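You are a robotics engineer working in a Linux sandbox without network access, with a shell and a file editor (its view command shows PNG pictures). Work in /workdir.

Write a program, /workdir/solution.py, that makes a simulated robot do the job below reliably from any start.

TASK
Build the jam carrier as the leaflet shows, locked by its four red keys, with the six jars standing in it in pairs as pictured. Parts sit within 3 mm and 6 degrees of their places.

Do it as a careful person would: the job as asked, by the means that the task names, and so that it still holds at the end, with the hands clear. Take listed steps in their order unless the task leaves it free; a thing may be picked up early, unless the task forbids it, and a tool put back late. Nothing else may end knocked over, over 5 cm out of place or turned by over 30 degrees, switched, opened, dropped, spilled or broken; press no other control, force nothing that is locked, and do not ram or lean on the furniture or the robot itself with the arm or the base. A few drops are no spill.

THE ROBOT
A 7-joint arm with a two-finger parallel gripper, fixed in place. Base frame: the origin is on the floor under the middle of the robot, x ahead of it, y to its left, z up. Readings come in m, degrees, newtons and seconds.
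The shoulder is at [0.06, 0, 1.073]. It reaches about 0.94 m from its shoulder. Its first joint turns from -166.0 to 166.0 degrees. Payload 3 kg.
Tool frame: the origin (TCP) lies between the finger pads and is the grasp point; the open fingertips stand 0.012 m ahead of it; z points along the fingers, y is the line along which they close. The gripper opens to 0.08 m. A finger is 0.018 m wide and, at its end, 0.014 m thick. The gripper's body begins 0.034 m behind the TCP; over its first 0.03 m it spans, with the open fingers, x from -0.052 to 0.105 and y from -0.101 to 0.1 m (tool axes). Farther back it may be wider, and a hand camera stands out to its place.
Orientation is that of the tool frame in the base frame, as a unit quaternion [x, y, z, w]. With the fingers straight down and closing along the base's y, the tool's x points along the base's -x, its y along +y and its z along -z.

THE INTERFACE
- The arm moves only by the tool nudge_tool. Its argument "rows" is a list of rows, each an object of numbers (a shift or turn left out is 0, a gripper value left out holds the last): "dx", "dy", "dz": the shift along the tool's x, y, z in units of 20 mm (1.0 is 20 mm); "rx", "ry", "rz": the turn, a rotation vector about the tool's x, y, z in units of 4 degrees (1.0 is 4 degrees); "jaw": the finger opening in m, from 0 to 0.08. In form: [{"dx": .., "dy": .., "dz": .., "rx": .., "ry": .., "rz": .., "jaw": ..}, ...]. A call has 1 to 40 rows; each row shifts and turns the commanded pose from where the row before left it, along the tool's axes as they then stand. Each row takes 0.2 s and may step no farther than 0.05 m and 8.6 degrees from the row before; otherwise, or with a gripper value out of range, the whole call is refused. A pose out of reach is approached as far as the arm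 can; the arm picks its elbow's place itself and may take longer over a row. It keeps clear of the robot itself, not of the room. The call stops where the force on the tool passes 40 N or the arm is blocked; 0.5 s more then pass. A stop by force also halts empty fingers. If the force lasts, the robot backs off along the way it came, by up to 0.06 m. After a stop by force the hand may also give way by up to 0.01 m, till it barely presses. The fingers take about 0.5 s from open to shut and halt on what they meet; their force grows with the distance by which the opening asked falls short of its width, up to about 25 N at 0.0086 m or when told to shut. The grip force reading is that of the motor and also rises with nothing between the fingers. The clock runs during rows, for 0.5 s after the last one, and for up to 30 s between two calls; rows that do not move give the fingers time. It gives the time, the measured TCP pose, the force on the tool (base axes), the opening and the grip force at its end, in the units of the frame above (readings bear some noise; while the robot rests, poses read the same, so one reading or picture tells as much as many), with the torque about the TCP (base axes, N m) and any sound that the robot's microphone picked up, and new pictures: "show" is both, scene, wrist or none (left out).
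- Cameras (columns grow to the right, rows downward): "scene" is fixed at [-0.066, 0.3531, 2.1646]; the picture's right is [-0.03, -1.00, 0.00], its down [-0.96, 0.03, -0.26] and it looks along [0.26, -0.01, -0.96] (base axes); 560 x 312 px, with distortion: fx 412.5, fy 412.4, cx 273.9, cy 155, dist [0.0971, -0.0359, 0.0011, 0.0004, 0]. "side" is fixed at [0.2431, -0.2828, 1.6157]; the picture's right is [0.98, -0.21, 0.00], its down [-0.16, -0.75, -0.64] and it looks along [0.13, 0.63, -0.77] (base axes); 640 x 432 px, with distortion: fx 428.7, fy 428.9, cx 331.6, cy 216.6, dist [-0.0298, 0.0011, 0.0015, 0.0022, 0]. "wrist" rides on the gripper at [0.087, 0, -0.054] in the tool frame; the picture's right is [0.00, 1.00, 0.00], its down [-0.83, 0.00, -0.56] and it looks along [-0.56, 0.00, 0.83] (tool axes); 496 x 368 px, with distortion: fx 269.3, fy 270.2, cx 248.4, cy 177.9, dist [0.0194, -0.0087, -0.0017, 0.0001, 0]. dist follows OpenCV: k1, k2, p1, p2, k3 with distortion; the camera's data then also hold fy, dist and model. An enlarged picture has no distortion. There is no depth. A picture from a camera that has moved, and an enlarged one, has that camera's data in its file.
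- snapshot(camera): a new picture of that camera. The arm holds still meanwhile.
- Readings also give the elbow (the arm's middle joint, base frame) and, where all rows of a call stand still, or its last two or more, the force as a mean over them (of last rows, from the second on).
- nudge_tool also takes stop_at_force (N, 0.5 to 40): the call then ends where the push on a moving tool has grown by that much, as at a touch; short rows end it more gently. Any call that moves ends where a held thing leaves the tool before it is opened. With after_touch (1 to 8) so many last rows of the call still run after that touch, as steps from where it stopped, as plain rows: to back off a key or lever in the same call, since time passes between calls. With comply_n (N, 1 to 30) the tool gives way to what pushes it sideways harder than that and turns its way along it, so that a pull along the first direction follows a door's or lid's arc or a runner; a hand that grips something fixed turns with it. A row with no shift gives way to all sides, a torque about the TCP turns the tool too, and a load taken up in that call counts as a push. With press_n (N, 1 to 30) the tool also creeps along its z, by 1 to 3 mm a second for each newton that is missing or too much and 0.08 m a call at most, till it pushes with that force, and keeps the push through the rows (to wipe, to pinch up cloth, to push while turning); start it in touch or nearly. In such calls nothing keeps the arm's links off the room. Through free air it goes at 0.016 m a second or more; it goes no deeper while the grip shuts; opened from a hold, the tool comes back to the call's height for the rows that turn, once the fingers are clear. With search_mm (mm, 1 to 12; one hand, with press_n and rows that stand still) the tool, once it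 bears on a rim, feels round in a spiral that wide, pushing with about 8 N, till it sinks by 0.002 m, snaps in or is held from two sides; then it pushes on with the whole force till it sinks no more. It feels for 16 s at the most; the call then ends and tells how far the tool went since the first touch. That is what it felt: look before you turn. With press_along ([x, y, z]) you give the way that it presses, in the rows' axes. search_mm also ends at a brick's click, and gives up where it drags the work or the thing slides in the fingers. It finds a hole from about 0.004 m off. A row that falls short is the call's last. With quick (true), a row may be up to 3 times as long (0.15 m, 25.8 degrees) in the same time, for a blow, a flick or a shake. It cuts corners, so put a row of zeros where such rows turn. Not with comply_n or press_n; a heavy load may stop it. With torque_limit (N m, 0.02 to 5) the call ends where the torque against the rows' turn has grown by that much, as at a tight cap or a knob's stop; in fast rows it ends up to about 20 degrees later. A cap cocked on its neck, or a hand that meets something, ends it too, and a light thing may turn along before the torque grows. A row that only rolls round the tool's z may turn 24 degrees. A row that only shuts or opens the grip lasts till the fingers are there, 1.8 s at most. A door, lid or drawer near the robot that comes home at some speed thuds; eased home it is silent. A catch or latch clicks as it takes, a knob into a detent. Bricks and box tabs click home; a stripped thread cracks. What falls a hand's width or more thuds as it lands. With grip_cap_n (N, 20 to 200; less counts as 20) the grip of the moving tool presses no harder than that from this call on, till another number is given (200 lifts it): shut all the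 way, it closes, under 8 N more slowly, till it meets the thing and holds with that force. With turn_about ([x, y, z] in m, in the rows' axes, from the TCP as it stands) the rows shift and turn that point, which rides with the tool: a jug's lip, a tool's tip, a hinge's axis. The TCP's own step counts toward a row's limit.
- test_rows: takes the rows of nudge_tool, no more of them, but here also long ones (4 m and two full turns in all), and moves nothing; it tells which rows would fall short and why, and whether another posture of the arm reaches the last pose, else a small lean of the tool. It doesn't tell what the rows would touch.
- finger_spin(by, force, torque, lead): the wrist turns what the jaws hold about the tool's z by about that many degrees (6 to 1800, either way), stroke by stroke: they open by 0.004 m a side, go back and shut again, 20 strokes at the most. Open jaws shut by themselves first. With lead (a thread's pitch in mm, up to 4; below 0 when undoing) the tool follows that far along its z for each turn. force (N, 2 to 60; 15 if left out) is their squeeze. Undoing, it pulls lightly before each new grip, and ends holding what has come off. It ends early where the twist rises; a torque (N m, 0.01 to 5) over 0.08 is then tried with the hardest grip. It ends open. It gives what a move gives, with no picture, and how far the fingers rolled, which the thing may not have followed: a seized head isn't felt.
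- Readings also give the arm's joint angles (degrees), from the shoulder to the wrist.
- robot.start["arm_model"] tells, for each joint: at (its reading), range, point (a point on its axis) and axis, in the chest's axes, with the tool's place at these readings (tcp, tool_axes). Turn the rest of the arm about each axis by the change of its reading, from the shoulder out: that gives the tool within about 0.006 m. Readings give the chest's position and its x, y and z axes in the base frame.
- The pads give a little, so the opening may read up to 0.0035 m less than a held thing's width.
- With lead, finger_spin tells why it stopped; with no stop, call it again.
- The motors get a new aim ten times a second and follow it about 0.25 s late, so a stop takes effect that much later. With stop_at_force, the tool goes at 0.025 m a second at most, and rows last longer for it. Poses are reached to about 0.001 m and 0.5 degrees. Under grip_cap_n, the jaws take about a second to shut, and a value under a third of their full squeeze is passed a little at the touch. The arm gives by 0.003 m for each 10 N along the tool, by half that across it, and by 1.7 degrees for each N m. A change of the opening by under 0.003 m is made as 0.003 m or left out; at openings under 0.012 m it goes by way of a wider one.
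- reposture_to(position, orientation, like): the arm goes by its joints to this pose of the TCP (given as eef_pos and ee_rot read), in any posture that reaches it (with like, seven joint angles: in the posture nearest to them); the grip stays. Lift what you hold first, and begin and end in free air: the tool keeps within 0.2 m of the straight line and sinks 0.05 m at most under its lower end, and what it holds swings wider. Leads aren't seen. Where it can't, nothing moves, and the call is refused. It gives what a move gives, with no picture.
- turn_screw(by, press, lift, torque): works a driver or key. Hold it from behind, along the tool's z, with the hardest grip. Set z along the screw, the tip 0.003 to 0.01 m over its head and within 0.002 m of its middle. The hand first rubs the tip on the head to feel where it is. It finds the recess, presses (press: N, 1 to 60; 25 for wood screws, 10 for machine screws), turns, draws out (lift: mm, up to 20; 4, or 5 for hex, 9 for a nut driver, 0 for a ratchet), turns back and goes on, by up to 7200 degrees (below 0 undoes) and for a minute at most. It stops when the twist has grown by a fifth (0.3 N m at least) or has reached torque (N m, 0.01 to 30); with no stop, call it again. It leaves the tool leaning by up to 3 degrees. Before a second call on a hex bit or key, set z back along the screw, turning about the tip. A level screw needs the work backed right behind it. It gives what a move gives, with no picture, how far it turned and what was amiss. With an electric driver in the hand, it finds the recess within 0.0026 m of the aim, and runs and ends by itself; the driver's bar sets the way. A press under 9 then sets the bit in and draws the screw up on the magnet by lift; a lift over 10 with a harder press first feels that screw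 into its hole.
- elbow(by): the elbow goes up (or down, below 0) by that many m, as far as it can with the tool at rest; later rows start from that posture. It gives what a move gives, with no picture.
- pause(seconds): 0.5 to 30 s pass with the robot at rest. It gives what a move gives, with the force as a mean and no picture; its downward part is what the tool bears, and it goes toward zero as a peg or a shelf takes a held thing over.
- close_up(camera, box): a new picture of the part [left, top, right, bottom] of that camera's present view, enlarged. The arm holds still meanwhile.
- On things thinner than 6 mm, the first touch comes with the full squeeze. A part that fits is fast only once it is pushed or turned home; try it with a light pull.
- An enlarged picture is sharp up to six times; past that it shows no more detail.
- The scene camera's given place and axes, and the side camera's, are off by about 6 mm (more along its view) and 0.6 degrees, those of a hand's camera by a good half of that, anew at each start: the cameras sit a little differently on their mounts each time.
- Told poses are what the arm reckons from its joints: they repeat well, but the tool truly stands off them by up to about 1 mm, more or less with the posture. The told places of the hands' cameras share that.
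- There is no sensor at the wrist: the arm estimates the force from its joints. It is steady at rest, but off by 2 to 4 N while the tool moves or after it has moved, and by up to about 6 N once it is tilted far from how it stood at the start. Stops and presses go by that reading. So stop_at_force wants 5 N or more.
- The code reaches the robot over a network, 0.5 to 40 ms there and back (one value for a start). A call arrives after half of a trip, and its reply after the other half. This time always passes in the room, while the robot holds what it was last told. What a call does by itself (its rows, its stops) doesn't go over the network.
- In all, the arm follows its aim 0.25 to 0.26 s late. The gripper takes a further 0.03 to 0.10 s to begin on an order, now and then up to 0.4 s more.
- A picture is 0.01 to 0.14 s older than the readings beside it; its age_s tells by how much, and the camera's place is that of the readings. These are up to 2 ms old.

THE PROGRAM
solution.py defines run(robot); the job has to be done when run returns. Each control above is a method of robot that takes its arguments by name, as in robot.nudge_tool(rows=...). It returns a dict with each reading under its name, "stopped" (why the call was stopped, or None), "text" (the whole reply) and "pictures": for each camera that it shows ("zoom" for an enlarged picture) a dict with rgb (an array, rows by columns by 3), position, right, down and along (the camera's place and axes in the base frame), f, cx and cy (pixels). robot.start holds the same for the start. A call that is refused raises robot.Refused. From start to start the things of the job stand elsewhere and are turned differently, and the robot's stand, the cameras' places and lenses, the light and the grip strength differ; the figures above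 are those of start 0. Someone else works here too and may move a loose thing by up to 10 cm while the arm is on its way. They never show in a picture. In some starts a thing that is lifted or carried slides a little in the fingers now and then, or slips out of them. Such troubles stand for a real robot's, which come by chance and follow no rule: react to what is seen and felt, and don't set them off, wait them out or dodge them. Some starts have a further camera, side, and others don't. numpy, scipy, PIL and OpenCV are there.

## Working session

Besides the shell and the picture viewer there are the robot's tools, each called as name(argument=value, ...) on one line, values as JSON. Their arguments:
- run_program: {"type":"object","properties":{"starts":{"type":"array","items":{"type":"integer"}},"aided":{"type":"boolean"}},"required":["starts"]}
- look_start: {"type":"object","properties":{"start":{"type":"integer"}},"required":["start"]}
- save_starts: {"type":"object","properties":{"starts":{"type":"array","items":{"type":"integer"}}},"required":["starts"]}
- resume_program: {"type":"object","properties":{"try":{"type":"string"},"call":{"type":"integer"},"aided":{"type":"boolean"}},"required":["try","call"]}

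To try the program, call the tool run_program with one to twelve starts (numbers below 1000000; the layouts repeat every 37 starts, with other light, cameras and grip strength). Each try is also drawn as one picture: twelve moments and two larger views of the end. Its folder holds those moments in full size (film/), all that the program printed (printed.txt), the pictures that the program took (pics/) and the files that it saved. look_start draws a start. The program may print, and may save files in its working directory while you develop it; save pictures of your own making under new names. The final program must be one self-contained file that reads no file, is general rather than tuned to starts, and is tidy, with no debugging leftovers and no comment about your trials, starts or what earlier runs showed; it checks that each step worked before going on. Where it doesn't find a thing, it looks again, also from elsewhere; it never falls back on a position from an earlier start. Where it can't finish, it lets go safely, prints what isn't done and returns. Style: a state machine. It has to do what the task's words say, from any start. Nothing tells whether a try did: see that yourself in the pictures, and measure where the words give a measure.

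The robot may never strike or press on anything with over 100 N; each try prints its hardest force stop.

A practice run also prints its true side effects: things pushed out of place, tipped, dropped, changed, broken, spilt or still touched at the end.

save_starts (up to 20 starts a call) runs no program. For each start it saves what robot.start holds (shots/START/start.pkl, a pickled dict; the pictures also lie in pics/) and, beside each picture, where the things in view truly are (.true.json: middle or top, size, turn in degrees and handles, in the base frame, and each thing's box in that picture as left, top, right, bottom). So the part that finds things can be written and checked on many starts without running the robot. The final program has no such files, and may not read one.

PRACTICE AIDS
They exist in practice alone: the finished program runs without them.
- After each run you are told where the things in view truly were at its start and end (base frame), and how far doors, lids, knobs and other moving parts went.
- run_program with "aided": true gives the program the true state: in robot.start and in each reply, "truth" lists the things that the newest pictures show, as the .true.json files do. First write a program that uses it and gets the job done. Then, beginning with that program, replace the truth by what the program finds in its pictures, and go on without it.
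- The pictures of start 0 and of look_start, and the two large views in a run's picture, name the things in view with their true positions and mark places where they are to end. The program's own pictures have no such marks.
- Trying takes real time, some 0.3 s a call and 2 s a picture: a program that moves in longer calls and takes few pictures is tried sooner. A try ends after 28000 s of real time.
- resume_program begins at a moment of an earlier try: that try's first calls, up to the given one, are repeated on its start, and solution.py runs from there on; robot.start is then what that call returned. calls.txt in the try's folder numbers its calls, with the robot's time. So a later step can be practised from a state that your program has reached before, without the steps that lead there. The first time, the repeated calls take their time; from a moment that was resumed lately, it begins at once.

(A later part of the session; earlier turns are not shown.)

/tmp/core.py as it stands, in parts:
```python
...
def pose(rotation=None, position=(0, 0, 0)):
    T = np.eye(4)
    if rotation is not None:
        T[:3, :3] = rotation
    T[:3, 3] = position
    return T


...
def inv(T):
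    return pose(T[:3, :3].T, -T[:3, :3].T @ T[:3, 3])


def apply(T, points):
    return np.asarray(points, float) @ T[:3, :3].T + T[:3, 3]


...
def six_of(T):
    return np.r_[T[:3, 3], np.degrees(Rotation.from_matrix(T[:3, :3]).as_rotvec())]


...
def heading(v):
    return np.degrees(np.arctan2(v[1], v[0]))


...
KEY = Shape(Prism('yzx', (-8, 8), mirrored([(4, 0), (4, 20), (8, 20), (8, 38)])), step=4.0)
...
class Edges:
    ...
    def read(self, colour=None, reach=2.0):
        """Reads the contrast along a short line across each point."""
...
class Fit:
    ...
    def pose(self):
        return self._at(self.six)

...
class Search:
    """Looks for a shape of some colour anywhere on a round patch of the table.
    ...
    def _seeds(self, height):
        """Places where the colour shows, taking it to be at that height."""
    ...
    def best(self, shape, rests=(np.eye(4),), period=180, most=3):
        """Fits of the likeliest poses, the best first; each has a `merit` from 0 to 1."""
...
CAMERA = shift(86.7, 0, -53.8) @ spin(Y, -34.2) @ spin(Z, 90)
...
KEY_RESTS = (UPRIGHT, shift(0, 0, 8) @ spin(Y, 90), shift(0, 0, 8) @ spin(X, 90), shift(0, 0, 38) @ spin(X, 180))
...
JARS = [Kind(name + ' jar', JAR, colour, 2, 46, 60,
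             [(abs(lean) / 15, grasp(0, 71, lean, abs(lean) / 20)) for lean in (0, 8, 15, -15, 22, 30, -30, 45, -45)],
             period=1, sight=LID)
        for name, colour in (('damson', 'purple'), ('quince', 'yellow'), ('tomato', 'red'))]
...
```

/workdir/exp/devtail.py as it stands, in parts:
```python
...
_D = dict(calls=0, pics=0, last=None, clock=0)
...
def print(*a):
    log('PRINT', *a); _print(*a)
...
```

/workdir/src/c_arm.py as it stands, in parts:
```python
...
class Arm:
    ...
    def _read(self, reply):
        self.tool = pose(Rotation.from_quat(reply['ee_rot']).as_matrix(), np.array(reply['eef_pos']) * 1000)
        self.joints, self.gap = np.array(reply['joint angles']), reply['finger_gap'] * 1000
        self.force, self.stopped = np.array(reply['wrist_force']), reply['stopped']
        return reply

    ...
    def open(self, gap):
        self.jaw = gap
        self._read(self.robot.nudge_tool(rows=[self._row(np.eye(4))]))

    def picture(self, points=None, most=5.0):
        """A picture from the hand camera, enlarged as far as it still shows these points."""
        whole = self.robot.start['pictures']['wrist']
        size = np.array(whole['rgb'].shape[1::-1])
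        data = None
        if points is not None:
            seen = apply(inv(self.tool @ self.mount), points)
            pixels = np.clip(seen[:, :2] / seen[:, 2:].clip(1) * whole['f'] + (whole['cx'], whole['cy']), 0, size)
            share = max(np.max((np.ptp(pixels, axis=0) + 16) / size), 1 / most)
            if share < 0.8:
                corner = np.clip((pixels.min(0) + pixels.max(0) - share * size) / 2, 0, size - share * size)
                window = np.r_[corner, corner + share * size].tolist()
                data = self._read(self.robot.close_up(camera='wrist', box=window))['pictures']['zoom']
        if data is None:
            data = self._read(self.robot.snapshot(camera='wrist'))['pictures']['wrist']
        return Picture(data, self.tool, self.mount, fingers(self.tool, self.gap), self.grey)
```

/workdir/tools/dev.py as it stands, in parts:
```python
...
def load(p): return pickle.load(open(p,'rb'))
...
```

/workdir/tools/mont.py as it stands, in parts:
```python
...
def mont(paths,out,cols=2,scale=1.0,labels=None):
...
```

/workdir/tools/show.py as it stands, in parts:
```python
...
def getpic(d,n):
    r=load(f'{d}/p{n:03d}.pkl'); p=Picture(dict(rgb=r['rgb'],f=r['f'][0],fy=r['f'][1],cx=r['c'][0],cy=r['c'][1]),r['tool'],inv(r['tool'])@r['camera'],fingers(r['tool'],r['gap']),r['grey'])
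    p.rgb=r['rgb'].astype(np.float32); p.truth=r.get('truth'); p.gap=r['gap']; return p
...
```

```bash
cd /workdir; cat src/f_job.py; cat exp/devtail.py tools/build.py tools/show.py
```

```text
# ---------------------------------------------------------------- the job

class Job:
    """The state machine. Each state is a method that returns the next state, or None at the end."""

    def __init__(self, robot):
        self.robot, self.arm = robot, Arm(robot)
        self.world = World(self.arm.kinematics.shoulder[2] - 333)
        self.planner = Planner(self.world, self.arm.kinematics)
        self.steps = leaflet_steps()
        self.may_drag = True
        self.move = self.held = None

    def run(self, state):
        while state:
            try:
                state = state()
            except Trouble as trouble:
                print('trouble:', trouble)
                state = None

    # ------------------------------------------------------------ moving and looking

    def travel(self, goal):
        arm = self.arm
        load = None if self.held is None else (self.move.thing.shape, self.held)
        obstacles = self.world.obstacles(load and self.move.thing)
        route = self.planner.route(arm.aim, arm.joints, goal, arm.gap, obstacles, load)
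        if route is None:
            raise Trouble('no clear way for the arm')
        if not arm.follow(*route):
            raise Trouble(f'the arm was stopped on its way: {arm.stopped}')

    def look_at(self, target, distance, turns=(0, 20, -20), elevations=(56, 68), points=None, shown=None):
        """A picture of a place, from the first of some directions that works; turn 0 looks away from the robot."""
        ahead = heading(target - self.arm.kinematics.shoulder)
        tool = self.planner.view(target, distance, [ahead + turn for turn in turns], elevations,
                                 self.world.obstacles(), self.arm.gap, shown)
        if tool is None:
            return []
        self.travel(tool)
        return [self.arm.picture(points)]

    def outward(self, azimuth, reach):
        return np.r_[self.arm.kinematics.shoulder[:2], self.world.table] + reach * level(azimuth)

    def sight(self, thing, pictures, loose):
        """Fits a thing that stands still, taking it to be within `loose` of where it is thought to be."""
        turn = 0.01 if thing.kind in JARS else min(np.degrees(loose / thing.shape.radius), 2 * loose)
        return Fit(thing.kind.sight, thing.pose, pictures, (loose, loose, 0.8, 0.3, 0.3, turn), thing.level_frame,
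                   self.world.bodies(thing), thing.kind.colour)

    def see_carrier(self, pictures, loose=1.5):
        world = self.world
        parts = [t for t in world.built() if t.kind not in JARS]
        guess = shift(*world.floor.pose[:2, 3], world.table) @ spin(Z, heading(world.floor.pose[:3, 0]))
        carried = None if self.held is None else self.move.thing
        fit = Fit(Group([(t.shape, t.seat) for t in parts]), guess, pictures, (loose, loose, 0.7, 0.1, 0.1, loose / 2),
                  guess, world.bodies(carried, *parts) + ([(carried.shape, carried.pose)] if carried else []))
        if fit.support > 0.25:
            world.place_carrier(fit.pose)
        return fit

    def see_held(self, picture, loose=1.0):
        thing, tool = self.move.thing, self.arm.tool
        fit = Fit(thing.kind.sight, tool @ self.held, [picture], (loose, 0.2, loose, 0.2, loose, 0.2), tool,
                  self.world.bodies(thing), thing.kind.colour)
        if fit.support > 0.25:
            self.held = inv(tool) @ fit.pose
        thing.pose = tool @ self.held
        return fit

    def observe(self, *places):
        """Measures the held part and the carrier in one picture that shows these places in the carrier."""
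        picture = self.arm.picture(apply(self.world.floor.pose, np.vstack(places)))
        self.see_held(picture)
        self.see_carrier([picture])
        return picture

    def put(self, T, up=0.0, **how):
        """Moves the held part to a pose in the carrier."""
        return self.arm.move(self.world.floor.pose @ shift(0, 0, up) @ T @ inv(self.held), **how)

    def in_carrier(self):
        """The held part's pose in the carrier."""
        return inv(self.world.floor.pose) @ self.arm.tool @ self.held

    # ------------------------------------------------------------ states

    def survey(self):
        world, arm = self.world, self.arm
        scene = self.robot.start['pictures']['scene']
        eye, along = np.array(scene['position']) * 1000, np.array(scene['along'])
        ahead = heading(eye + along * (world.table - eye[2]) / along[2] - arm.kinematics.shoulder)
        middle, pictures = self.outward(ahead, 600), []
        for turn, reach in ((44, 580), (22, 720), (0, 560), (-22, 720), (-44, 580)):
            pictures += self.look_at(self.outward(ahead + turn, reach), 530, (0,), (70,))
        arm.grey = table_grey(pictures)
        for picture in pictures:
            picture.grey = arm.grey
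        floor = recognise(CARRIER_FLOOR, pictures, [], middle, 650)
        if floor is None:
            raise Trouble('the floor is not to be seen')
        close = []
        for turn, elevation in ((-70, 66), (0, 60), (70, 66)):
            close += self.look_at(floor[:3, 3], 400, (turn, 0.7 * turn), (elevation, 76))
        pictures += close
        arm.mount, floor = calibrate(pictures, floor)
        world.table = floor[2, 3]
        for picture in pictures:
            picture.camera = picture.tool @ arm.mount
        world.add(CARRIER_FLOOR, floor)
        middle[2] = world.table
        for kind in KINDS:
            while len(world.of(kind)) < kind.count:
                where, radius = (self.outward(ahead, 900), 350) if kind is STANDING_LEAFLET else (middle, 650)
                T = recognise(kind, pictures, world.known(), where, radius)
                if T is None:
                    raise Trouble(f'the {kind.name} is not to be seen')
                world.add(kind, T)
        world.outline = ConvexHull(np.vstack([t.corners[:, :2] for t in world.things])).equations
        for key in world.of(RED_KEY):
            self.study_key(key)
        return self.choose

    def study_key(self, key):
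        """Finds how a key stands or lies."""
        world, middle = self.world, key.middle
        block = world.of(KEY_BLOCK)[0].pose
        around = middle + 32 * np.vstack([np.eye(3), -np.eye(3)])

        def shown(eye):
            return hidden_by(world.bodies(key), key.corners + 2 * Z, eye).mean() < 0.45

        pictures = []
        for turns in ((-35, -55, -15, -80, -110), (35, 55, 15, 80, 110)):
            pictures += self.look_at(middle, 250, turns, (48, 58, 70), around, shown)
        T = recognise(RED_KEY, pictures, world.known(key), np.r_[middle[:2], world.table], 25)
        if T is not None:
            key.pose = T
        for x in BLOCK_HOLES:
            if np.linalg.norm((apply(block, (x, 0, 0)) - key.middle)[:2]) < 14:
                key.pose = block @ shift(x, 0, 4)
        key.pose = self.sight(key, pictures, 2).pose

    def choose(self):
        if not self.steps:
            return None
        self.move = self.planner.next_move(self.steps[0], self.may_drag)
        if self.move is None:
            raise Trouble(f'no way is found to bring the {self.steps[0].kind.name} to its place')
        return self.locate

    def locate(self):
        """Comes down over the thing, looking twice on the way."""
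        arm, move, thing = self.arm, self.move, self.move.thing
        arm.jaw = max(thing.kind.jaw, 40)
        self.travel(shifted(thing.pose @ move.turn @ move.hold, HOVER * Z))
        around = np.vstack([thing.corners + d for d in 10 * np.vstack([np.eye(3), -np.eye(3)])])
        pictures = [arm.picture(around)]
        fit = self.sight(thing, pictures, 5)
        if fit.support < 0.3:
            raise Trouble(f'the {thing.kind.name} is not where it was')
        thing.pose = fit.pose
        arm.jaw = thing.kind.jaw
        arm.move(shifted(thing.pose @ move.turn @ move.hold, 35 * Z))
        pictures.append(arm.picture(thing.corners))
        thing.pose = self.sight(thing, pictures, 1.5).pose
        return self.grip

    def grip(self):
        arm, move, thing = self.arm, self.move, self.move.thing
        thing.pose = thing.pose @ move.turn
        tool = thing.pose @ move.hold
        if not (arm.move(shifted(tool, 25 * Z), speed=60) and arm.move(tool, speed=25, feel=10)):
            raise Trouble(f'the fingers met something on their way to the {thing.kind.name}')
        arm.open(0)
        if not -4 < arm.gap - thing.kind.width < 2:
            raise Trouble(f'the fingers have not got the {thing.kind.name}')
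        off = six_of(inv(arm.tool) @ thing.pose @ move.hold) * (1, 0, 1, 0, 1, 0)
        self.held = motion(off) @ inv(move.hold)
        return self.drag if thing is self.world.floor else self.carry

    def carry(self):
        arm, move = self.arm, self.move
        if not (arm.move(shifted(arm.aim, 30 * Z), speed=50) and arm.move(shifted(arm.aim, (HOVER - 30) * Z))):
            raise Trouble(f'the {move.thing.kind.name} does not come up: {arm.stopped}')
        entry = move.entry if move.step is None else self.world.floor.pose @ move.entry
        self.travel(shifted(entry @ inv(self.held), HOVER * Z))
        return getattr(self, move.method)

    def drag(self):
        world, arm = self.world, self.arm
        to_hand = inv(world.floor.pose) @ arm.aim
        if not arm.move(*[T @ to_hand for T in self.planner.drag_path(self.move.entry)[1:]], speed=50):
            raise Trouble('the floor does not slide')
        world.place_carrier(self.move.entry)
        self.may_drag = False
        return self.release

    def set_down(self):
        arm, entry = self.arm, self.move.entry
        picture = arm.picture(apply(arm.tool @ self.held, self.move.thing.shape.corners))
        self.see_held(picture)
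        tool = entry @ inv(self.held)
        arm.move(shifted(tool, 12 * Z))
        arm.move(shifted(tool, -0.5 * Z), speed=12, feel=8, free=False)
        return self.release

    def slide_on(self):
        arm, move = self.arm, self.move
        outward = unit(move.entry[:3, 3] - move.seat[:3, 3])
        near = apply(move.entry, END.corners), apply(move.seat, END.corners[END.corners[:, 2] < 30])
        self.observe(*near)
        self.put(move.entry, 5)
        self.put(move.entry, -1, speed=10, free=False)
        arm.open(CARRIER_END.width + 5)
        arm.move(arm.tool)
        arm.open(0)
        standing = self.in_carrier()
        self.held = inv(arm.tool) @ self.world.floor.pose @ shift(*standing[:2, 3]) @ spin(Z, heading(standing[:3, 0]))
        self.observe(*near)

        def slide(T, **how):
            now = self.in_carrier()
            turn = spin(Z, heading(T[:3, 0]) - heading(now[:3, 0]))
            floor = self.world.floor.pose
            tool = floor @ shift(*T[:2, 3]) @ turn @ shift(*-now[:2, 3]) @ inv(floor) @ arm.tool
            return arm.move(shifted(tool, (height - tool[2, 3]) * Z), free=False, **how)

        height = arm.tool[2, 3] - 0.3
        slide(shifted(move.seat, 40 * outward), speed=20)
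        slide(shifted(move.seat, -1.5 * outward), speed=20, feel=8)
        self.observe(*near)
        return self.release

    def drop_key(self):
        seat = self.move.seat
        around = np.vstack([apply(shift(0, 0, up) @ seat, box(-20, 20, -28, 28, 10, 40).corners) for up in (0, 45)])
        self.observe(around)
        outward = unit(seat[:3, 3] * (1, 1, 0))
        self.put(shifted(seat, 3 * outward), 45, speed=100)
        self.observe(around)
        self.put(shifted(seat, 1 * outward), 28, speed=50)
        self.observe(around)
        self.put(seat, 23, speed=25)
        self.put(seat, 16, speed=8, free=False)
        self.put(seat, 4, speed=15, feel=8, free=False)
        return self.release

    def hang_side(self):
        seat = self.move.seat
        self.observe(apply(seat, SIDE.corners), apply(shift(0, 0, HOVER) @ seat, SIDE.corners))
        self.put(seat, 55, speed=100)
        self.observe(apply(seat, SIDE.corners), apply(shift(0, 0, 55) @ seat, SIDE.corners))
        self.put(seat, 50, speed=25)
        self.put(seat, 1, speed=20, feel=8, free=False)
        return self.release

    def set_divider(self):
        seat = self.move.seat
        self.observe(apply(seat, LONG.corners), apply(shift(0, 0, HOVER) @ seat, LONG.corners))
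        self.put(seat, 30, speed=50)
        self.observe(apply(seat, LONG.corners), apply(shift(0, 0, 30) @ seat, LONG.corners))
        self.put(seat, 9, speed=25)
        self.put(seat, 0, speed=8, feel=8, free=False)
        return self.release

    def cross_divider(self):
        seat = self.move.seat
        self.observe(apply(seat, SHORT.corners), apply(shift(0, 0, HOVER) @ seat, SHORT.corners))
        self.put(seat, 55, speed=100)
        self.observe(apply(seat, SHORT.corners), apply(shift(0, 0, 55) @ seat, SHORT.corners))
        self.put(seat, 48, speed=25)
        self.put(seat, 8, speed=15, feel=8, free=False)
        return self.release

    def stand_jar(self):
        seat = self.move.seat
        self.observe(apply(seat, box(-60, 60, -60, 60, 0, 74 + HOVER).corners))
        self.put(seat, 55, speed=80)
        self.put(seat, 0.5, speed=25, feel=8, free=False)
        return self.release

    def thread_bar(self):
        raise Trouble('bar not written')

    def release(self):
        arm, move, thing = self.arm, self.move, self.move.thing
        thing.pose = arm.tool @ self.held
        self.held = None
        arm.open(thing.kind.width + (5 if move.step else 10))
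        arm.move(shifted(arm.aim, 25 * Z), speed=40)
        arm.move(shifted(arm.aim, (HOVER - 25) * Z))
        return self.verify

    def verify(self):
        world, move, thing = self.world, self.move, self.move.thing
        self.arm.jaw = 60
        if move.step is None and thing is not world.floor:
            thing.pose = move.entry
            thing.pose = self.sight(thing, [self.arm.picture(thing.corners)], 3).pose
            return self.choose
        self.may_drag = False
        if move.step:
            thing.pose = world.floor.pose @ move.seat
        points = np.vstack([t.corners for t in world.built() + [thing]])
        pictures = []
        for turns in ((-40, -60, -20), (40, 60, 20)):
            pictures += self.look_at(thing.middle, 300, turns, (56, 68), points)
        self.see_carrier(pictures, 3)
        if move.step:
            guess = world.floor.pose @ move.seat
            fit = Fit(thing.kind.sight, guess, pictures, (2, 2, 2, 1, 1, 1), None, world.bodies(thing), thing.kind.colour)
            self.report(six_of(inv(guess) @ fit.pose), fit, pictures)
            thing.seat = move.seat
            world.place_carrier(world.floor.pose)
            self.steps.remove(move.step)
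        return self.choose

    def report(self, off, fit, pictures):
        pass


def run(robot):
    job = Job(robot)
    job.run(job.survey)


# ================================================================ development only
import pickle, base64, sys, time, traceback, zlib
from PIL import Image as _Image
np.set_printoptions(precision=2, suppress=True, linewidth=220)
_LOG = []
_D = dict(calls=0, pics=0, last=None, clock=0)
def log(*a):
    with open('log.txt', 'a') as f: f.write(' '.join(str(x) for x in a) + '\n')
_print = print
def print(*a):
    log('PRINT', *a); _print(*a)
class _Robot:
    def __init__(s, r): s.r = r; s.start = r.start; s.Refused = r.Refused
    def __getattr__(s, n):
        f = getattr(s.r, n)
        def g(**k):
            _D['calls'] += 1
            r = f(**k); _D['last'] = r; _D['clock'] = r.get('clock')
            if r.get('stopped'): log('   STOP', n, r['stopped'], '|', r['text'][:300].replace('\n', ' '))
            snd = [l for l in r['text'].split('\n') if 'sound' in l.lower() or 'hear' in l.lower()]
            if snd: log('   SOUND', snd)
            return r
        return g
_NAMES = {id(v): k for k, v in list(globals().items()) if isinstance(v, Shape)}
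_pic = Arm.picture
def _picture(self, *a, **k):
    p = _pic(self, *a, **k); _D['pics'] += 1; p.n = _D['pics']; p.drawn = []
    _D.setdefault('all', []).append(p)
    pickle.dump(dict(rgb=p.rgb.clip(0, 255).round().astype(np.uint8), f=p.f, c=p.c, tool=p.tool, camera=p.camera, gap=self.gap, grey=self.grey, truth=_D['last'].get('truth')), open('p%03d.pkl' % p.n, 'wb'))
    return p
Arm.picture = _picture
_fit = Fit.__init__
def _fit_init(self, shape, guess, pictures, slack, *a, **k):
    _fit(self, shape, guess, pictures, slack, *a, **k)
    who = sys._getframe(1).f_code.co_name
    if who not in ('best', 'calibrate'):
        log('   fit', who, _NAMES.get(id(shape), 'group'), [getattr(p, 'n', 0) for p in pictures], 'six', self.six, 'sup %.2f n %d' % (self.support, self.seen), 'doubt', self.doubt)
        with open('fits.pkl', 'ab') as f:
            pickle.dump(dict(who=who, shape=_NAMES.get(id(shape)) or [(_NAMES[id(s)], T) for s, T in shape.bodies], guess=guess, pose=self.pose, slack=slack, frame=self.frame, colour=self.colour,
                             pics=[getattr(p, 'n', 0) for p in pictures], others=[(_NAMES[id(s)], T) for s, T in self.others]), f)
Fit.__init__ = _fit_init
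_mv = Arm.move
def _move(self, *poses, **k):
    ok = _mv(self, *poses, **k)
    if poses and (not ok or not k.get('free', True) or k.get('feel')):
        d = (self.tool[:3, 3] - poses[-1][:3, 3]); job = _D['job']
        R = job.world.floor.pose[:3, :3] if job.world.floor else np.eye(3)
        extra = ''
        if job.held is not None and job.move.step: extra = 'part-seat %s' % six_of(shift(*-job.move.seat[:3,3]) @ job.in_carrier() @ inv(pose(job.move.seat[:3,:3])))
        log('   move', sys._getframe(1).f_code.co_name, ok, 'err', d @ R, 'ang %.2f' % apart(self.tool, poses[-1])[1], 'F', self.force @ R, 'gap %.1f' % self.gap, extra)
    return ok
Arm.move = _move
def _report(self, off, fit, pictures): log('   RESULT', self.move.thing.kind.name, off, 'sup %.2f' % fit.support)
Job.report = _report
def _dump(job):
    kinds = {v.name: v for v in list(globals().values()) + JARS if isinstance(v, Kind)}
    w = job.world
    return dict(table=w.table, outline=w.outline, things=[(t.kind.name, t.pose, t.seat) for t in w.things], mount=job.arm.mount, grey=job.arm.grey, aim=job.arm.aim, jaw=job.arm.jaw,
                left=[job._all.index(s) for s in job.steps], may_drag=job.may_drag, calls=_D['calls'], pics=_D['pics'], start={k: v for k, v in _D['start'].items() if k in ('arm_model', 'chest axes', 'chest position')},
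                cams={n: {k: (v if k != 'rgb' else v.shape) for k, v in c.items()} for n, c in _D['start']['pictures'].items()})
def _load(robot, d):
    kinds = {v.name: v for v in list(globals().values()) + JARS if isinstance(v, Kind)}
    robot.start = dict(robot.start, **d['start'])
    robot.start['pictures'] = {n: dict(c, rgb=np.zeros(c['rgb'], np.uint8)) for n, c in d['cams'].items()}
    job = Job(robot); w = job.world; w.table, w.outline = d['table'], d['outline']
    for n, T, seat in d['things']:
        t = Thing(kinds[n], T); t.seat = seat; w.things.append(t)
    w.floor = w.of(CARRIER_FLOOR)[0]
    job.arm.mount, job.arm.grey, job.arm.aim, job.arm.jaw, job.may_drag = d['mount'], d['grey'], d['aim'], d['jaw'], d['may_drag']
    job._all = list(job.steps); job.steps = [job._all[k] for k in d['left']]
    for s in job._all:
        if s not in job.steps: s.thing = min([t for t in w.built() if t.kind is s.kind], key=lambda t: np.linalg.norm(t.seat[:3, 3] - s.goals[0][0][:3, 3]))
    _D['calls'], _D['pics'] = d['calls'], d['pics']
    return job
def _wrap(name):
    f = getattr(Job, name)
    def g(self):
        if name == 'choose':
            pickle.dump(_dump(self), open('state_%04d.pkl' % _D['calls'], 'wb'))
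            if STOP_LEFT is not None and len(self.steps) <= STOP_LEFT: log('dev stop'); return None
        t = time.process_time(); m = self.move
        log('==', name, (m.thing.kind.name if m and name != 'choose' else 'left %d' % len(self.steps)), 'call', _D['calls'], 't', _D['clock'], 'q', self.arm.joints.round())
        return f(self)
    g.__name__ = name
    setattr(Job, name, g)
for _n in STATES:
    if hasattr(Job, _n): _wrap(_n)
def run(robot):
    robot = _Robot(robot)
    try:
        if RESUME:
            job = _load(robot, pickle.loads(zlib.decompress(base64.b64decode(RESUME)))); first = job.choose
        else:
            job = Job(robot); job._all = list(job.steps); first = job.survey
        _D['job'] = job; _D['start'] = robot.start
        job.run(first)
    except Exception:
        print(traceback.format_exc()[-1200:])
    pickle.dump(_dump(job), open('state_end.pkl', 'wb'))
    _print('steps left', len(job.steps), 'clock', _D['clock'])
"""build.py [final] [stop=N] [resume=runs/NNN_startS/state_XXXX.pkl]"""
import sys,glob,base64,zlib
a=dict(x.split('=') if '=' in x else (x,1) for x in sys.argv[1:])
src=''.join(open(f).read() for f in sorted(glob.glob('/workdir/src/*.py')))
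if 'final' not in a:
    res=base64.b64encode(zlib.compress(open(a['resume'],'rb').read())).decode() if 'resume' in a else ''
    src+=f"\n\nRESUME={res!r}\nSTOP_LEFT={a.get('stop')}\nSTATES='survey choose locate grip carry drag set_down slide_on drop_key hang_side set_divider cross_divider stand_jar thread_bar push_bar release verify press recover search inspect give_up'.split()\n"+open('/workdir/exp/devtail.py').read()
    if 'extra' in a: src+=open(a['extra']).read()
open('/workdir/solution.py','w').write(src); compile(src,'s','exec')
"""show.py RUNDIR n1 n2 ... : pictures with the last fits drawn (cyan) ; suffix r = raw"""
import sys; sys.path.insert(0,'/workdir/tools')
from dev import *
def getpic(d,n):
    r=load(f'{d}/p{n:03d}.pkl'); p=Picture(dict(rgb=r['rgb'],f=r['f'][0],fy=r['f'][1],cx=r['c'][0],cy=r['c'][1]),r['tool'],inv(r['tool'])@r['camera'],fingers(r['tool'],r['gap']),r['grey'])
    p.rgb=r['rgb'].astype(np.float32); p.truth=r.get('truth'); p.gap=r['gap']; return p
def getfits(d):
    out=[]; f=open(f'{d}/fits.pkl','rb')
    while True:
        try: x=pickle.load(f)
        except EOFError: return out
        x['shape']=getattr(core,x['shape']) if isinstance(x['shape'],str) else Group([(getattr(core,n),T) for n,T in x['shape']])
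        x['others']=[(getattr(core,n),T) for n,T in x['others']]; out.append(x)
if __name__=='__main__':
    ims=[];labs=[]; cols=3; sc=1
    for a in sys.argv[1:]:
        if a.startswith('runs'): d=a; F=getfits(d) if os.path.exists(d+'/fits.pkl') else []; continue
        if a.startswith('c'): cols=int(a[1:]); continue
        if a.startswith('x'): sc=float(a[1:]); continue
        n=int(a.rstrip('r')); p=getpic(d,n); im=cv2.resize(p.rgb.astype(np.uint8),None,fx=sc,fy=sc,interpolation=cv2.INTER_CUBIC)
        for x in F if not a.endswith('r') else ():
            if n in x['pics'] and (n==x['pics'][-1] or x['who'] in('verify','see_carrier','check')):
                e=Edges(p,x['shape'],x['pose'],x['others'],spacing=5.0)
                for q in e.pixels: cv2.circle(im,tuple(((q+0.5)*sc*16-8).astype(int)),11,(0,255,255) if x['who']=='see_carrier' else (255,0,255) if x['colour']!='red' else (255,255,0),-1,cv2.LINE_AA,4)
        ims.append(im[::-1,::-1].copy()); labs.append(f'{d[5:]} {n}')
    mont(ims,'/workdir/pics/m.png',min(cols,len(ims)),labels=labs)
```

View /workdir/start0/pics/000_scene.png

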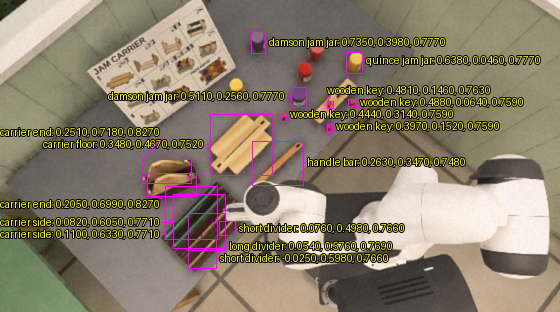

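```bash
cd /workdir; python - <<'E'
import re
s=open('src/c_arm.py').read()
s=s.replace("self._read(self.robot.close_up(camera='wrist', box=window))['pictures']['zoom']","self.robot.close_up(camera='wrist', box=window)['pictures']['zoom']")
s=s.replace("self._read(self.robot.snapshot(camera='wrist'))['pictures']['wrist']","self.robot.snapshot(camera='wrist')['pictures']['wrist']")
open('src/c_arm.py','w').write(s)
s=open('exp/devtail.py').read()
s=s.replace("_D['clock'] = r.get('clock')","_D['clock'] = r.get('clock') or _D['clock']")
open('exp/devtail.py','w').write(s)
E
python tools/build.py stop=3; cat tools/dev.py | head -70
```

```text
import glob,pickle,sys,os,time
import numpy as np
_src=''.join(open(f).read() for f in sorted(glob.glob('/workdir/src/*.py')))
open('/tmp/core.py','w').write(_src)
sys.path.insert(0,'/tmp'); sys.path.insert(0,'/workdir/tools')
from core import *
import core
from mont import mont
np.set_printoptions(precision=2,suppress=True,linewidth=200)
STARTS=[1,2,3,4,5,6,8,11,13,16,17,19]
def load(p): return pickle.load(open(p,'rb'))
def campose(d):
    return pose(Rotation.from_matrix(np.c_[d['right'],d['down'],d['along']]).as_matrix(),np.array(d['position'])*1000)
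def toolpose(d): return pose(d['R'],np.array(d['eef'])*1000)
def overlay(pic,bodies,scale=2,others=(),col=(0,255,255)):
    im=cv2.resize(np.clip(pic.rgb,0,255).astype(np.uint8),None,fx=scale,fy=scale,interpolation=cv2.INTER_CUBIC)
    for shape,T in bodies:
        e=Edges(pic,shape,T,[o for o in others if o[1] is not T],spacing=3.0)
        for p,o in zip(e.pixels,e.outline):
            cv2.circle(im,tuple(((p+0.5)*scale*16-8).astype(int)),10,col if o else (255,0,255),-1,cv2.LINE_AA,4)
    return im
def truthpose(t,z0):
    return shift(t['centre'][0]*1000,t['centre'][1]*1000,z0)@spin(Z,t['yaw'])
_a=np.radians(34.22); NOM=pose(np.array([[0,1,0],[-np.cos(_a),0,-np.sin(_a)],[-np.sin(_a),0,np.cos(_a)]]).T,(86.7,0,-53.8))
def mounts(): return load('/workdir/exp/mounts.pkl')
def pic7(s,n):
    d=load(f'/workdir/runs/007_start{s}/{n}.pkl'); return Picture(d,toolpose(d),mounts()[s],fingers(toolpose(d),80),GREY[s])
def truth7(s,name,z0=740):
    return [truthpose(t,z0) for t in load(f'/workdir/runs/007_start{s}/truth.pkl') if t['name']==name]
def rectify(p,T,ur,vr,s=4,grid=10):
    u=np.arange(ur[0]*s,ur[1]*s)/s; v=np.arange(vr[1]*s,vr[0]*s,-1)/s
    P=apply(T,np.stack(np.broadcast_arrays(u[None,:],v[:,None],0.),-1))
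    px=p.project(P); im=np.clip(sample(p.rgb,px)*p.shows(px,0)[...,None],0,255).astype(np.uint8).copy()
    if grid:
        for a in np.arange(np.ceil(ur[0]/grid)*grid,ur[1],grid):
            for b in np.arange(np.ceil(vr[0]/grid)*grid,vr[1],grid):
                cv2.circle(im,(int((a-ur[0])*s),int((vr[1]-b)*s)),2 if a%(5*grid)==0 and b%(5*grid)==0 else 0,(255,0,0) if a==0 or b==0 else (0,255,255),-1)
    return im
GREY={1:(-.05,.08),2:(.02,-.04),3:(.03,-.01),4:(0,.06),5:(-.01,.03),6:(-.02,.04),8:(-.06,.06),11:(-.02,0),13:(.01,-.04),16:(-.03,.03),17:(-.02,.03),19:(.05,-.02)}
def world7(s):
    """world from the offline recognition of runs/007"""
    w=load('/workdir/exp/W.pkl')[s]; world=World(740)
    for n,k in (('floor',CARRIER_FLOOR),('srack',RACK_OF_SIDES),('ends',RACK_OF_ENDS),('purple',JARS[0]),('yellow',JARS[1]),('red',JARS[2]),('block',KEY_BLOCK),('bar',HANDLE_BAR),('leaf',STANDING_LEAFLET),('key',RED_KEY)):
        for T in w.get(n,[]): world.add(k,T)
    world.outline=ConvexHull(np.vstack([t.corners[:,:2] for t in world.things])).equations
    return world
COL={'floor':(230,200,120),'rack of the sides':(120,70,40),'rack of the ends':(170,110,60),'tomato jar':(220,40,40),'quince jar':(230,220,40),'damson jar':(150,60,200),'key block':(200,170,120),'bar':(255,140,30),'leaflet':(230,230,230),'key':(255,0,0)}
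def plot(world,extra=()):
    a=heading(world.of(STANDING_LEAFLET)[0].pose[:3,3]-(60,0,0)); V=spin(Z,90-a)@shift(-60,0,0)
    im=np.full((350,500,3),60,np.uint8); k=0.4
    def px(P): P=apply(V,P); return np.c_[250+P[:,0]*k,350-(P[:,1]-150)*k].astype(np.int32)
    for r in (400,500,600,700,800): cv2.circle(im,(250,410),int(r*k),(100,100,100))
    for t in world.things:
        if t.kind.name in COL: cv2.fillPoly(im,[cv2.convexHull(px(t.corners)) if t.kind.name!='floor' else px(apply(t.pose,np.c_[FLOOR_OUTLINE,np.zeros(16)]))],COL[t.kind.name])
    for shape,T in extra: cv2.polylines(im,[cv2.convexHull(px(apply(T,shape.corners)))],True,(0,255,255))
    return im
```

run_program(starts=[3,6])

```text
start 3: the program ran to its end; ended at 20 s after 16 calls; force stops 0; side effects: none; picture: runs/010_start3/film.png
truly, at the start (base frame, m): carrier floor middle [0.624, -0.004, 0.752], turned 155.0 degrees; carrier end middle [0.736, 0.245, 0.827], turned -90.0 degrees; carrier side middle [0.517, 0.258, 0.771], turned -91.0 degrees; short divider middle [0.438, 0.331, 0.766], turned -91.0 degrees; carrier end middle [0.786, 0.246, 0.827], turned -90.0 degrees; carrier side middle [0.557, 0.258, 0.771], turned -91.0 degrees; short divider middle [0.435, 0.189, 0.766], turned -91.0 degrees; long divider middle [0.477, 0.259, 0.769], turned -91.0 degrees; handle bar middle [0.417, -0.08, 0.748], turned -92.0 degrees; wooden key middle [0.44, -0.275, 0.763], turned -90.0 degrees; wooden key middle [0.54, -0.197, 0.759], turned 30.0 degrees; wooden key middle [0.486, -0.487, 0.759], turned -126.0 degrees; wooden key middle [0.534, -0.575, 0.759], turned -164.0 degrees; damson jam jar middle [0.73, -0.345, 0.777], turned 177.0 degrees; damson jam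 jar middle [0.507, -0.255, 0.777], turned 169.0 degrees; quince jam jar middle [0.557, -0.497, 0.777], turned -127.0 degrees
truly, at the end (base frame, m): carrier floor middle [0.624, -0.004, 0.752], turned 155.0 degrees; carrier end middle [0.736, 0.245, 0.827], turned -90.0 degrees; carrier side middle [0.517, 0.258, 0.771], turned -91.0 degrees; short divider middle [0.438, 0.331, 0.766], turned -91.0 degrees; carrier end middle [0.786, 0.246, 0.827], turned -90.0 degrees; carrier side middle [0.557, 0.258, 0.771], turned -91.0 degrees; short divider middle [0.435, 0.189, 0.766], turned -91.0 degrees; long divider middle [0.477, 0.259, 0.769], turned -91.0 degrees; handle bar middle [0.417, -0.08, 0.748], turned -92.0 degrees; wooden key middle [0.44, -0.275, 0.763], turned -90.0 degrees; wooden key middle [0.54, -0.197, 0.759], turned 30.0 degrees; wooden key middle [0.486, -0.487, 0.759], turned -126.0 degrees; wooden key middle [0.534, -0.575, 0.759], turned -164.0 degrees; damson jam jar middle [0.73, -0.345, 0.777], turned 177.0 degrees; damson jam jar middle [0.507, -0.255, 0.777], turned 169.0 degrees; quince jam jar middle [0.557, -0.497, 0.777], turned -127.0 degrees
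trouble: the key is not to be seen
steps left 18 clock 20.0

start 6: the program ran to its end; ended at 22 s after 17 calls; force stops 0; side effects: none; picture: runs/010_start6/film.png
truly, at the start (base frame, m): carrier floor middle [0.304, 0.483, 0.752], turned -42.0 degrees; carrier end middle [0.174, 0.718, 0.827], turned -27.0 degrees; carrier side middle [0.02, 0.598, 0.771], turned -49.0 degrees; short divider middle [-0.087, 0.6, 0.766], turned -49.0 degrees; carrier end middle [0.197, 0.763, 0.827], turned -27.0 degrees; carrier side middle [0.05, 0.624, 0.771], turned -49.0 degrees; short divider middle [0.006, 0.492, 0.766], turned -49.0 degrees; long divider middle [-0.01, 0.572, 0.769], turned -49.0 degrees; handle bar middle [0.216, 0.359, 0.748], turned 115.0 degrees; wooden key middle [0.397, 0.246, 0.762], turned -53.0 degrees; wooden key middle [0.485, 0.224, 0.759], turned 30.0 degrees; wooden key middle [0.448, 0.132, 0.763], turned -53.0 degrees; wooden key middle [0.642, 0.105, 0.759], turned 80.0 degrees; damson jam jar middle [0.72, 0.401, 0.777], turned -89.0 degrees; damson jam jar middle [0.494, 0.338, 0.777], turned 84.0 degrees; quince jam jar middle [0.673, 0.28, 0.777], turned 116.0 degrees
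truly, at the end (base frame, m): carrier floor middle [0.304, 0.483, 0.752], turned -42.0 degrees; carrier end middle [0.174, 0.718, 0.827], turned -27.0 degrees; carrier side middle [0.02, 0.598, 0.771], turned -49.0 degrees; short divider middle [-0.087, 0.6, 0.766], turned -49.0 degrees; carrier end middle [0.197, 0.763, 0.827], turned -27.0 degrees; carrier side middle [0.05, 0.624, 0.771], turned -49.0 degrees; short divider middle [0.006, 0.492, 0.766], turned -49.0 degrees; long divider middle [-0.01, 0.572, 0.769], turned -49.0 degrees; handle bar middle [0.216, 0.359, 0.748], turned 115.0 degrees; wooden key middle [0.397, 0.246, 0.762], turned -53.0 degrees; wooden key middle [0.485, 0.224, 0.759], turned 30.0 degrees; wooden key middle [0.448, 0.132, 0.763], turned -53.0 degrees; wooden key middle [0.642, 0.105, 0.759], turned 80.0 degrees; damson jam jar middle [0.72, 0.401, 0.777], turned -89.0 degrees; damson jam jar middle [0.494, 0.338, 0.777], turned 84.0 degrees; quince jam jar middle [0.673, 0.28, 0.777], turned 116.0 degrees
trouble: the key is not to be seen
steps left 18 clock 22.0
```

```bash
cd /workdir; cat runs/010_start3/log.txt; ls runs/010_start3 runs/010_start6; python tools/show.py runs/010_start3 1r 2r 3r 4r 5r 6r 7r 8r c4; cat > /tmp/k1.py <<'E'
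import sys; sys.path.insert(0,'/workdir/tools')
from show import *
for d in ('runs/010_start3','runs/010_start6'):
    st=load(d+'/state_end.pkl'); print(st['table'],six_of(inv(CAMERA)@st['mount']),st['grey'])
    for n,T,s in st['things']: print(n,T[:3,3],round(heading(T[:3,0]),1))
E
python /tmp/k1.py
```

```text
== survey left 18 call 0 t 0 q [ 14. -36.   0. 151.   0.  65.  14.]
PRINT trouble: the key is not to be seen
runs/010_start3:
calls.txt
film
film.png
log.txt
p001.pkl
p002.pkl
p003.pkl
p004.pkl
p005.pkl
p006.pkl
p007.pkl
p008.pkl
pics
printed.txt
solution.py
state_end.pkl

runs/010_start6:
calls.txt
film
film.png
log.txt
p001.pkl
p002.pkl
p003.pkl
p004.pkl
p005.pkl
p006.pkl
p007.pkl
p008.pkl
pics
printed.txt
solution.py
state_end.pkl
739.7824346851809 [-0.61 -0.55 10.73  0.21 -0.35 -0.1 ] (np.float64(0.02340555191040039), np.float64(-0.012470245361328125))
floor [623.84  -4.33 739.78] 155.1
rack of the sides [496.63 258.72 739.68] -91.1
side [516.65 258.34 747.62] -91.1
side [556.64 257.54 747.51] -91.1
long divider [476.65 259.13 747.74] -91.1
short divider [438.07 330.91 747.72] -91.1
short divider [435.26 188.94 747.98] -91.1
rack of the ends [760.64 245.3  739.78] 90.0
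end [785.69 245.31 747.64] 90.0
end [735.69 245.33 747.92] 90.0
damson jar [ 506.13 -255.44  739.7 ] -3.7
damson jar [ 730.43 -344.17  739.55] -2.2
quince jar [ 597.98 -263.39  739.56] 9.9
quince jar [ 556.53 -497.15  739.47] -35.6
tomato jar [ 636.61 -350.37  740.07] -34.3
tomato jar [ 734.67 -527.74  739.83] 16.3
key block [ 439.97 -350.09  739.62] 90.0
bar [416.61 -79.81 739.6 ] 88.2
leaflet [ 821.64 -153.77  741.31] -83.9
key [ 540.02 -197.58  740.02] -151.9
key [ 533.81 -574.65  739.62] -167.9
key [ 486.44 -487.37  739.68] 62.1
739.8636046335641 [-1.12 -0.82  3.04  0.17  0.11  0.13] (np.float64(-0.02963876724243164), np.float64(0.03948211669921875))
floor [304.52 482.82 739.86] 138.2
rack of the sides [  5.11 585.2  740.63] -49.4
side [ 20.29 598.2  748.67] -49.4
side [ 50.65 624.24 748.76] -49.4
long divider [-10.08 572.16 748.58] -49.4
short divider [-86.66 600.01 748.63] -49.4
short divider [  5.78 492.22 748.36] -49.4
rack of the ends [185.43 740.33 740.12] 152.5
end [196.97 762.53 748.05] 152.5
end [173.91 718.17 748.2 ] 152.5
damson jar [494.64 337.42 739.8 ] 0.2
damson jar [719.68 401.44 739.63] 40.7
quince jar [613.44 371.97 740.26] 20.0
quince jar [673.41 279.87 740.09] 51.3
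tomato jar [573.3  228.97 739.86] 3.4
tomato jar [738.44 203.06 739.95] -10.0
key block [433.51 151.73 740.1 ] 126.7
bar [216.65 358.97 739.53] 115.1
leaflet [515.13 590.88 741.91] -42.0
```

View /workdir/pics/m.png

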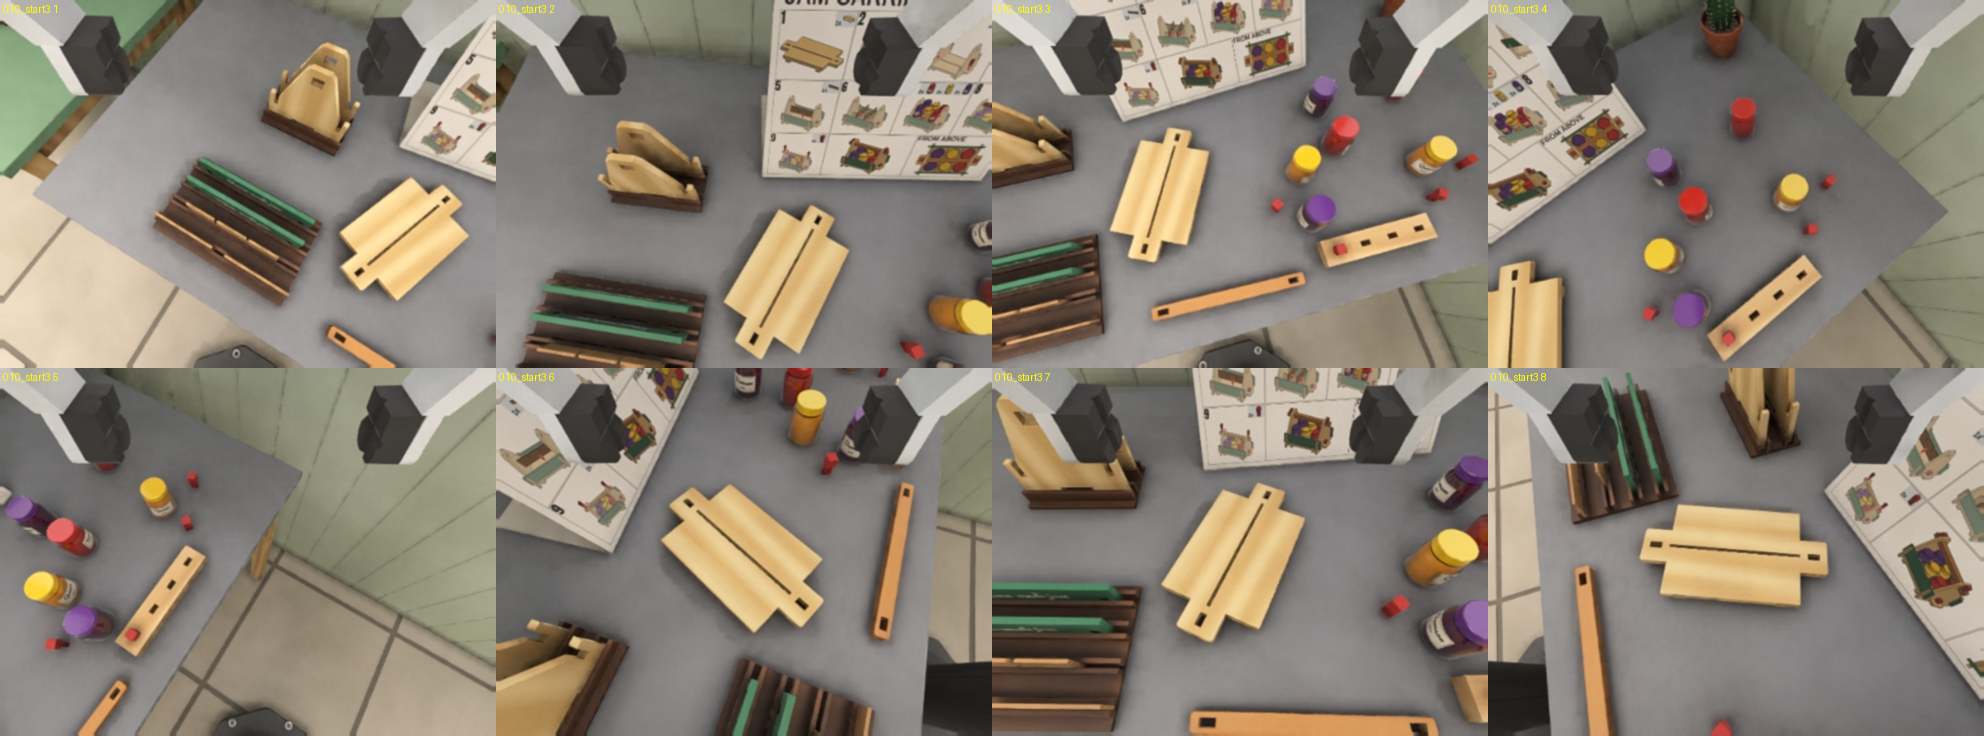

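```bash
cd /workdir; cat > /tmp/k2.py <<'E'
import sys; sys.path.insert(0,'/workdir/tools')
from show import *
KN={v.name:v for v in list(vars(core).values())+JARS if isinstance(v,Kind)}
for d in ('runs/010_start3','runs/010_start6'):
    st=load(d+'/state_end.pkl')
    pics=[getpic(d,n) for n in range(1,9)]
    for p in pics: p.camera=p.tool@st['mount']; p.grey=st['grey']
    known=[(KN[n].shape,T,KN[n].colour) for n,T,s in st['things']]
    fl=st['things'][0][1]
    t=time.time()
    S=Search(pics,'red',known,(fl[0,3],fl[1,3],740),650)
    print(d,len(S._seeds(19)))
    for f in S.best(KEY,KEY_RESTS,360,2): print(apply(f.pose,KEY.middle),f.pose[:3,2],'%.2f %.2f'%(f.merit,f.support))
    print(time.time()-t)
    if d.endswith('6'): mont([np.dstack([(e*127+128)]*3).astype(np.uint8)[::-1,::-1].copy() for e in S.evidence]+[p.rgb.astype(np.uint8)[::-1,::-1].copy() for p in pics],'/workdir/pics/m.png',4)
E
python /tmp/k2.py
```

```text
runs/010_start3 1311
[ 853.45 -306.08  758.98] [ 0.  0. -1.] 0.63 0.38
[ 857.66 -307.43  759.  ] [ 0. -0.  1.] 0.32 0.29
[ 869.77 -315.99  748.  ] [-0.12  0.99  0.  ] 0.28 0.00
[ 871.95 -314.11  748.  ] [-0.25 -0.97  0.  ] 0.16 0.00
[ 865.67 -308.3   758.35] [-0.   -0.01  1.  ] 0.03 0.00
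1.6741530895233154
runs/010_start6 4145
[641.09 504.95 758.95] [-0.  0.  1.] 0.52 0.52
[654.26 511.28 748.  ] [ 0.76 -0.65  0.  ] 0.10 0.00
[645.91 505.99 759.63] [ 0. -0. -1.] 0.10 0.00
[656.96 508.78 748.  ] [-0.72  0.7   0.  ] 0.08 0.00
[657.85 509.91 748.  ] [-0.78  0.63  0.  ] 0.08 0.00
1.696683645248413
```

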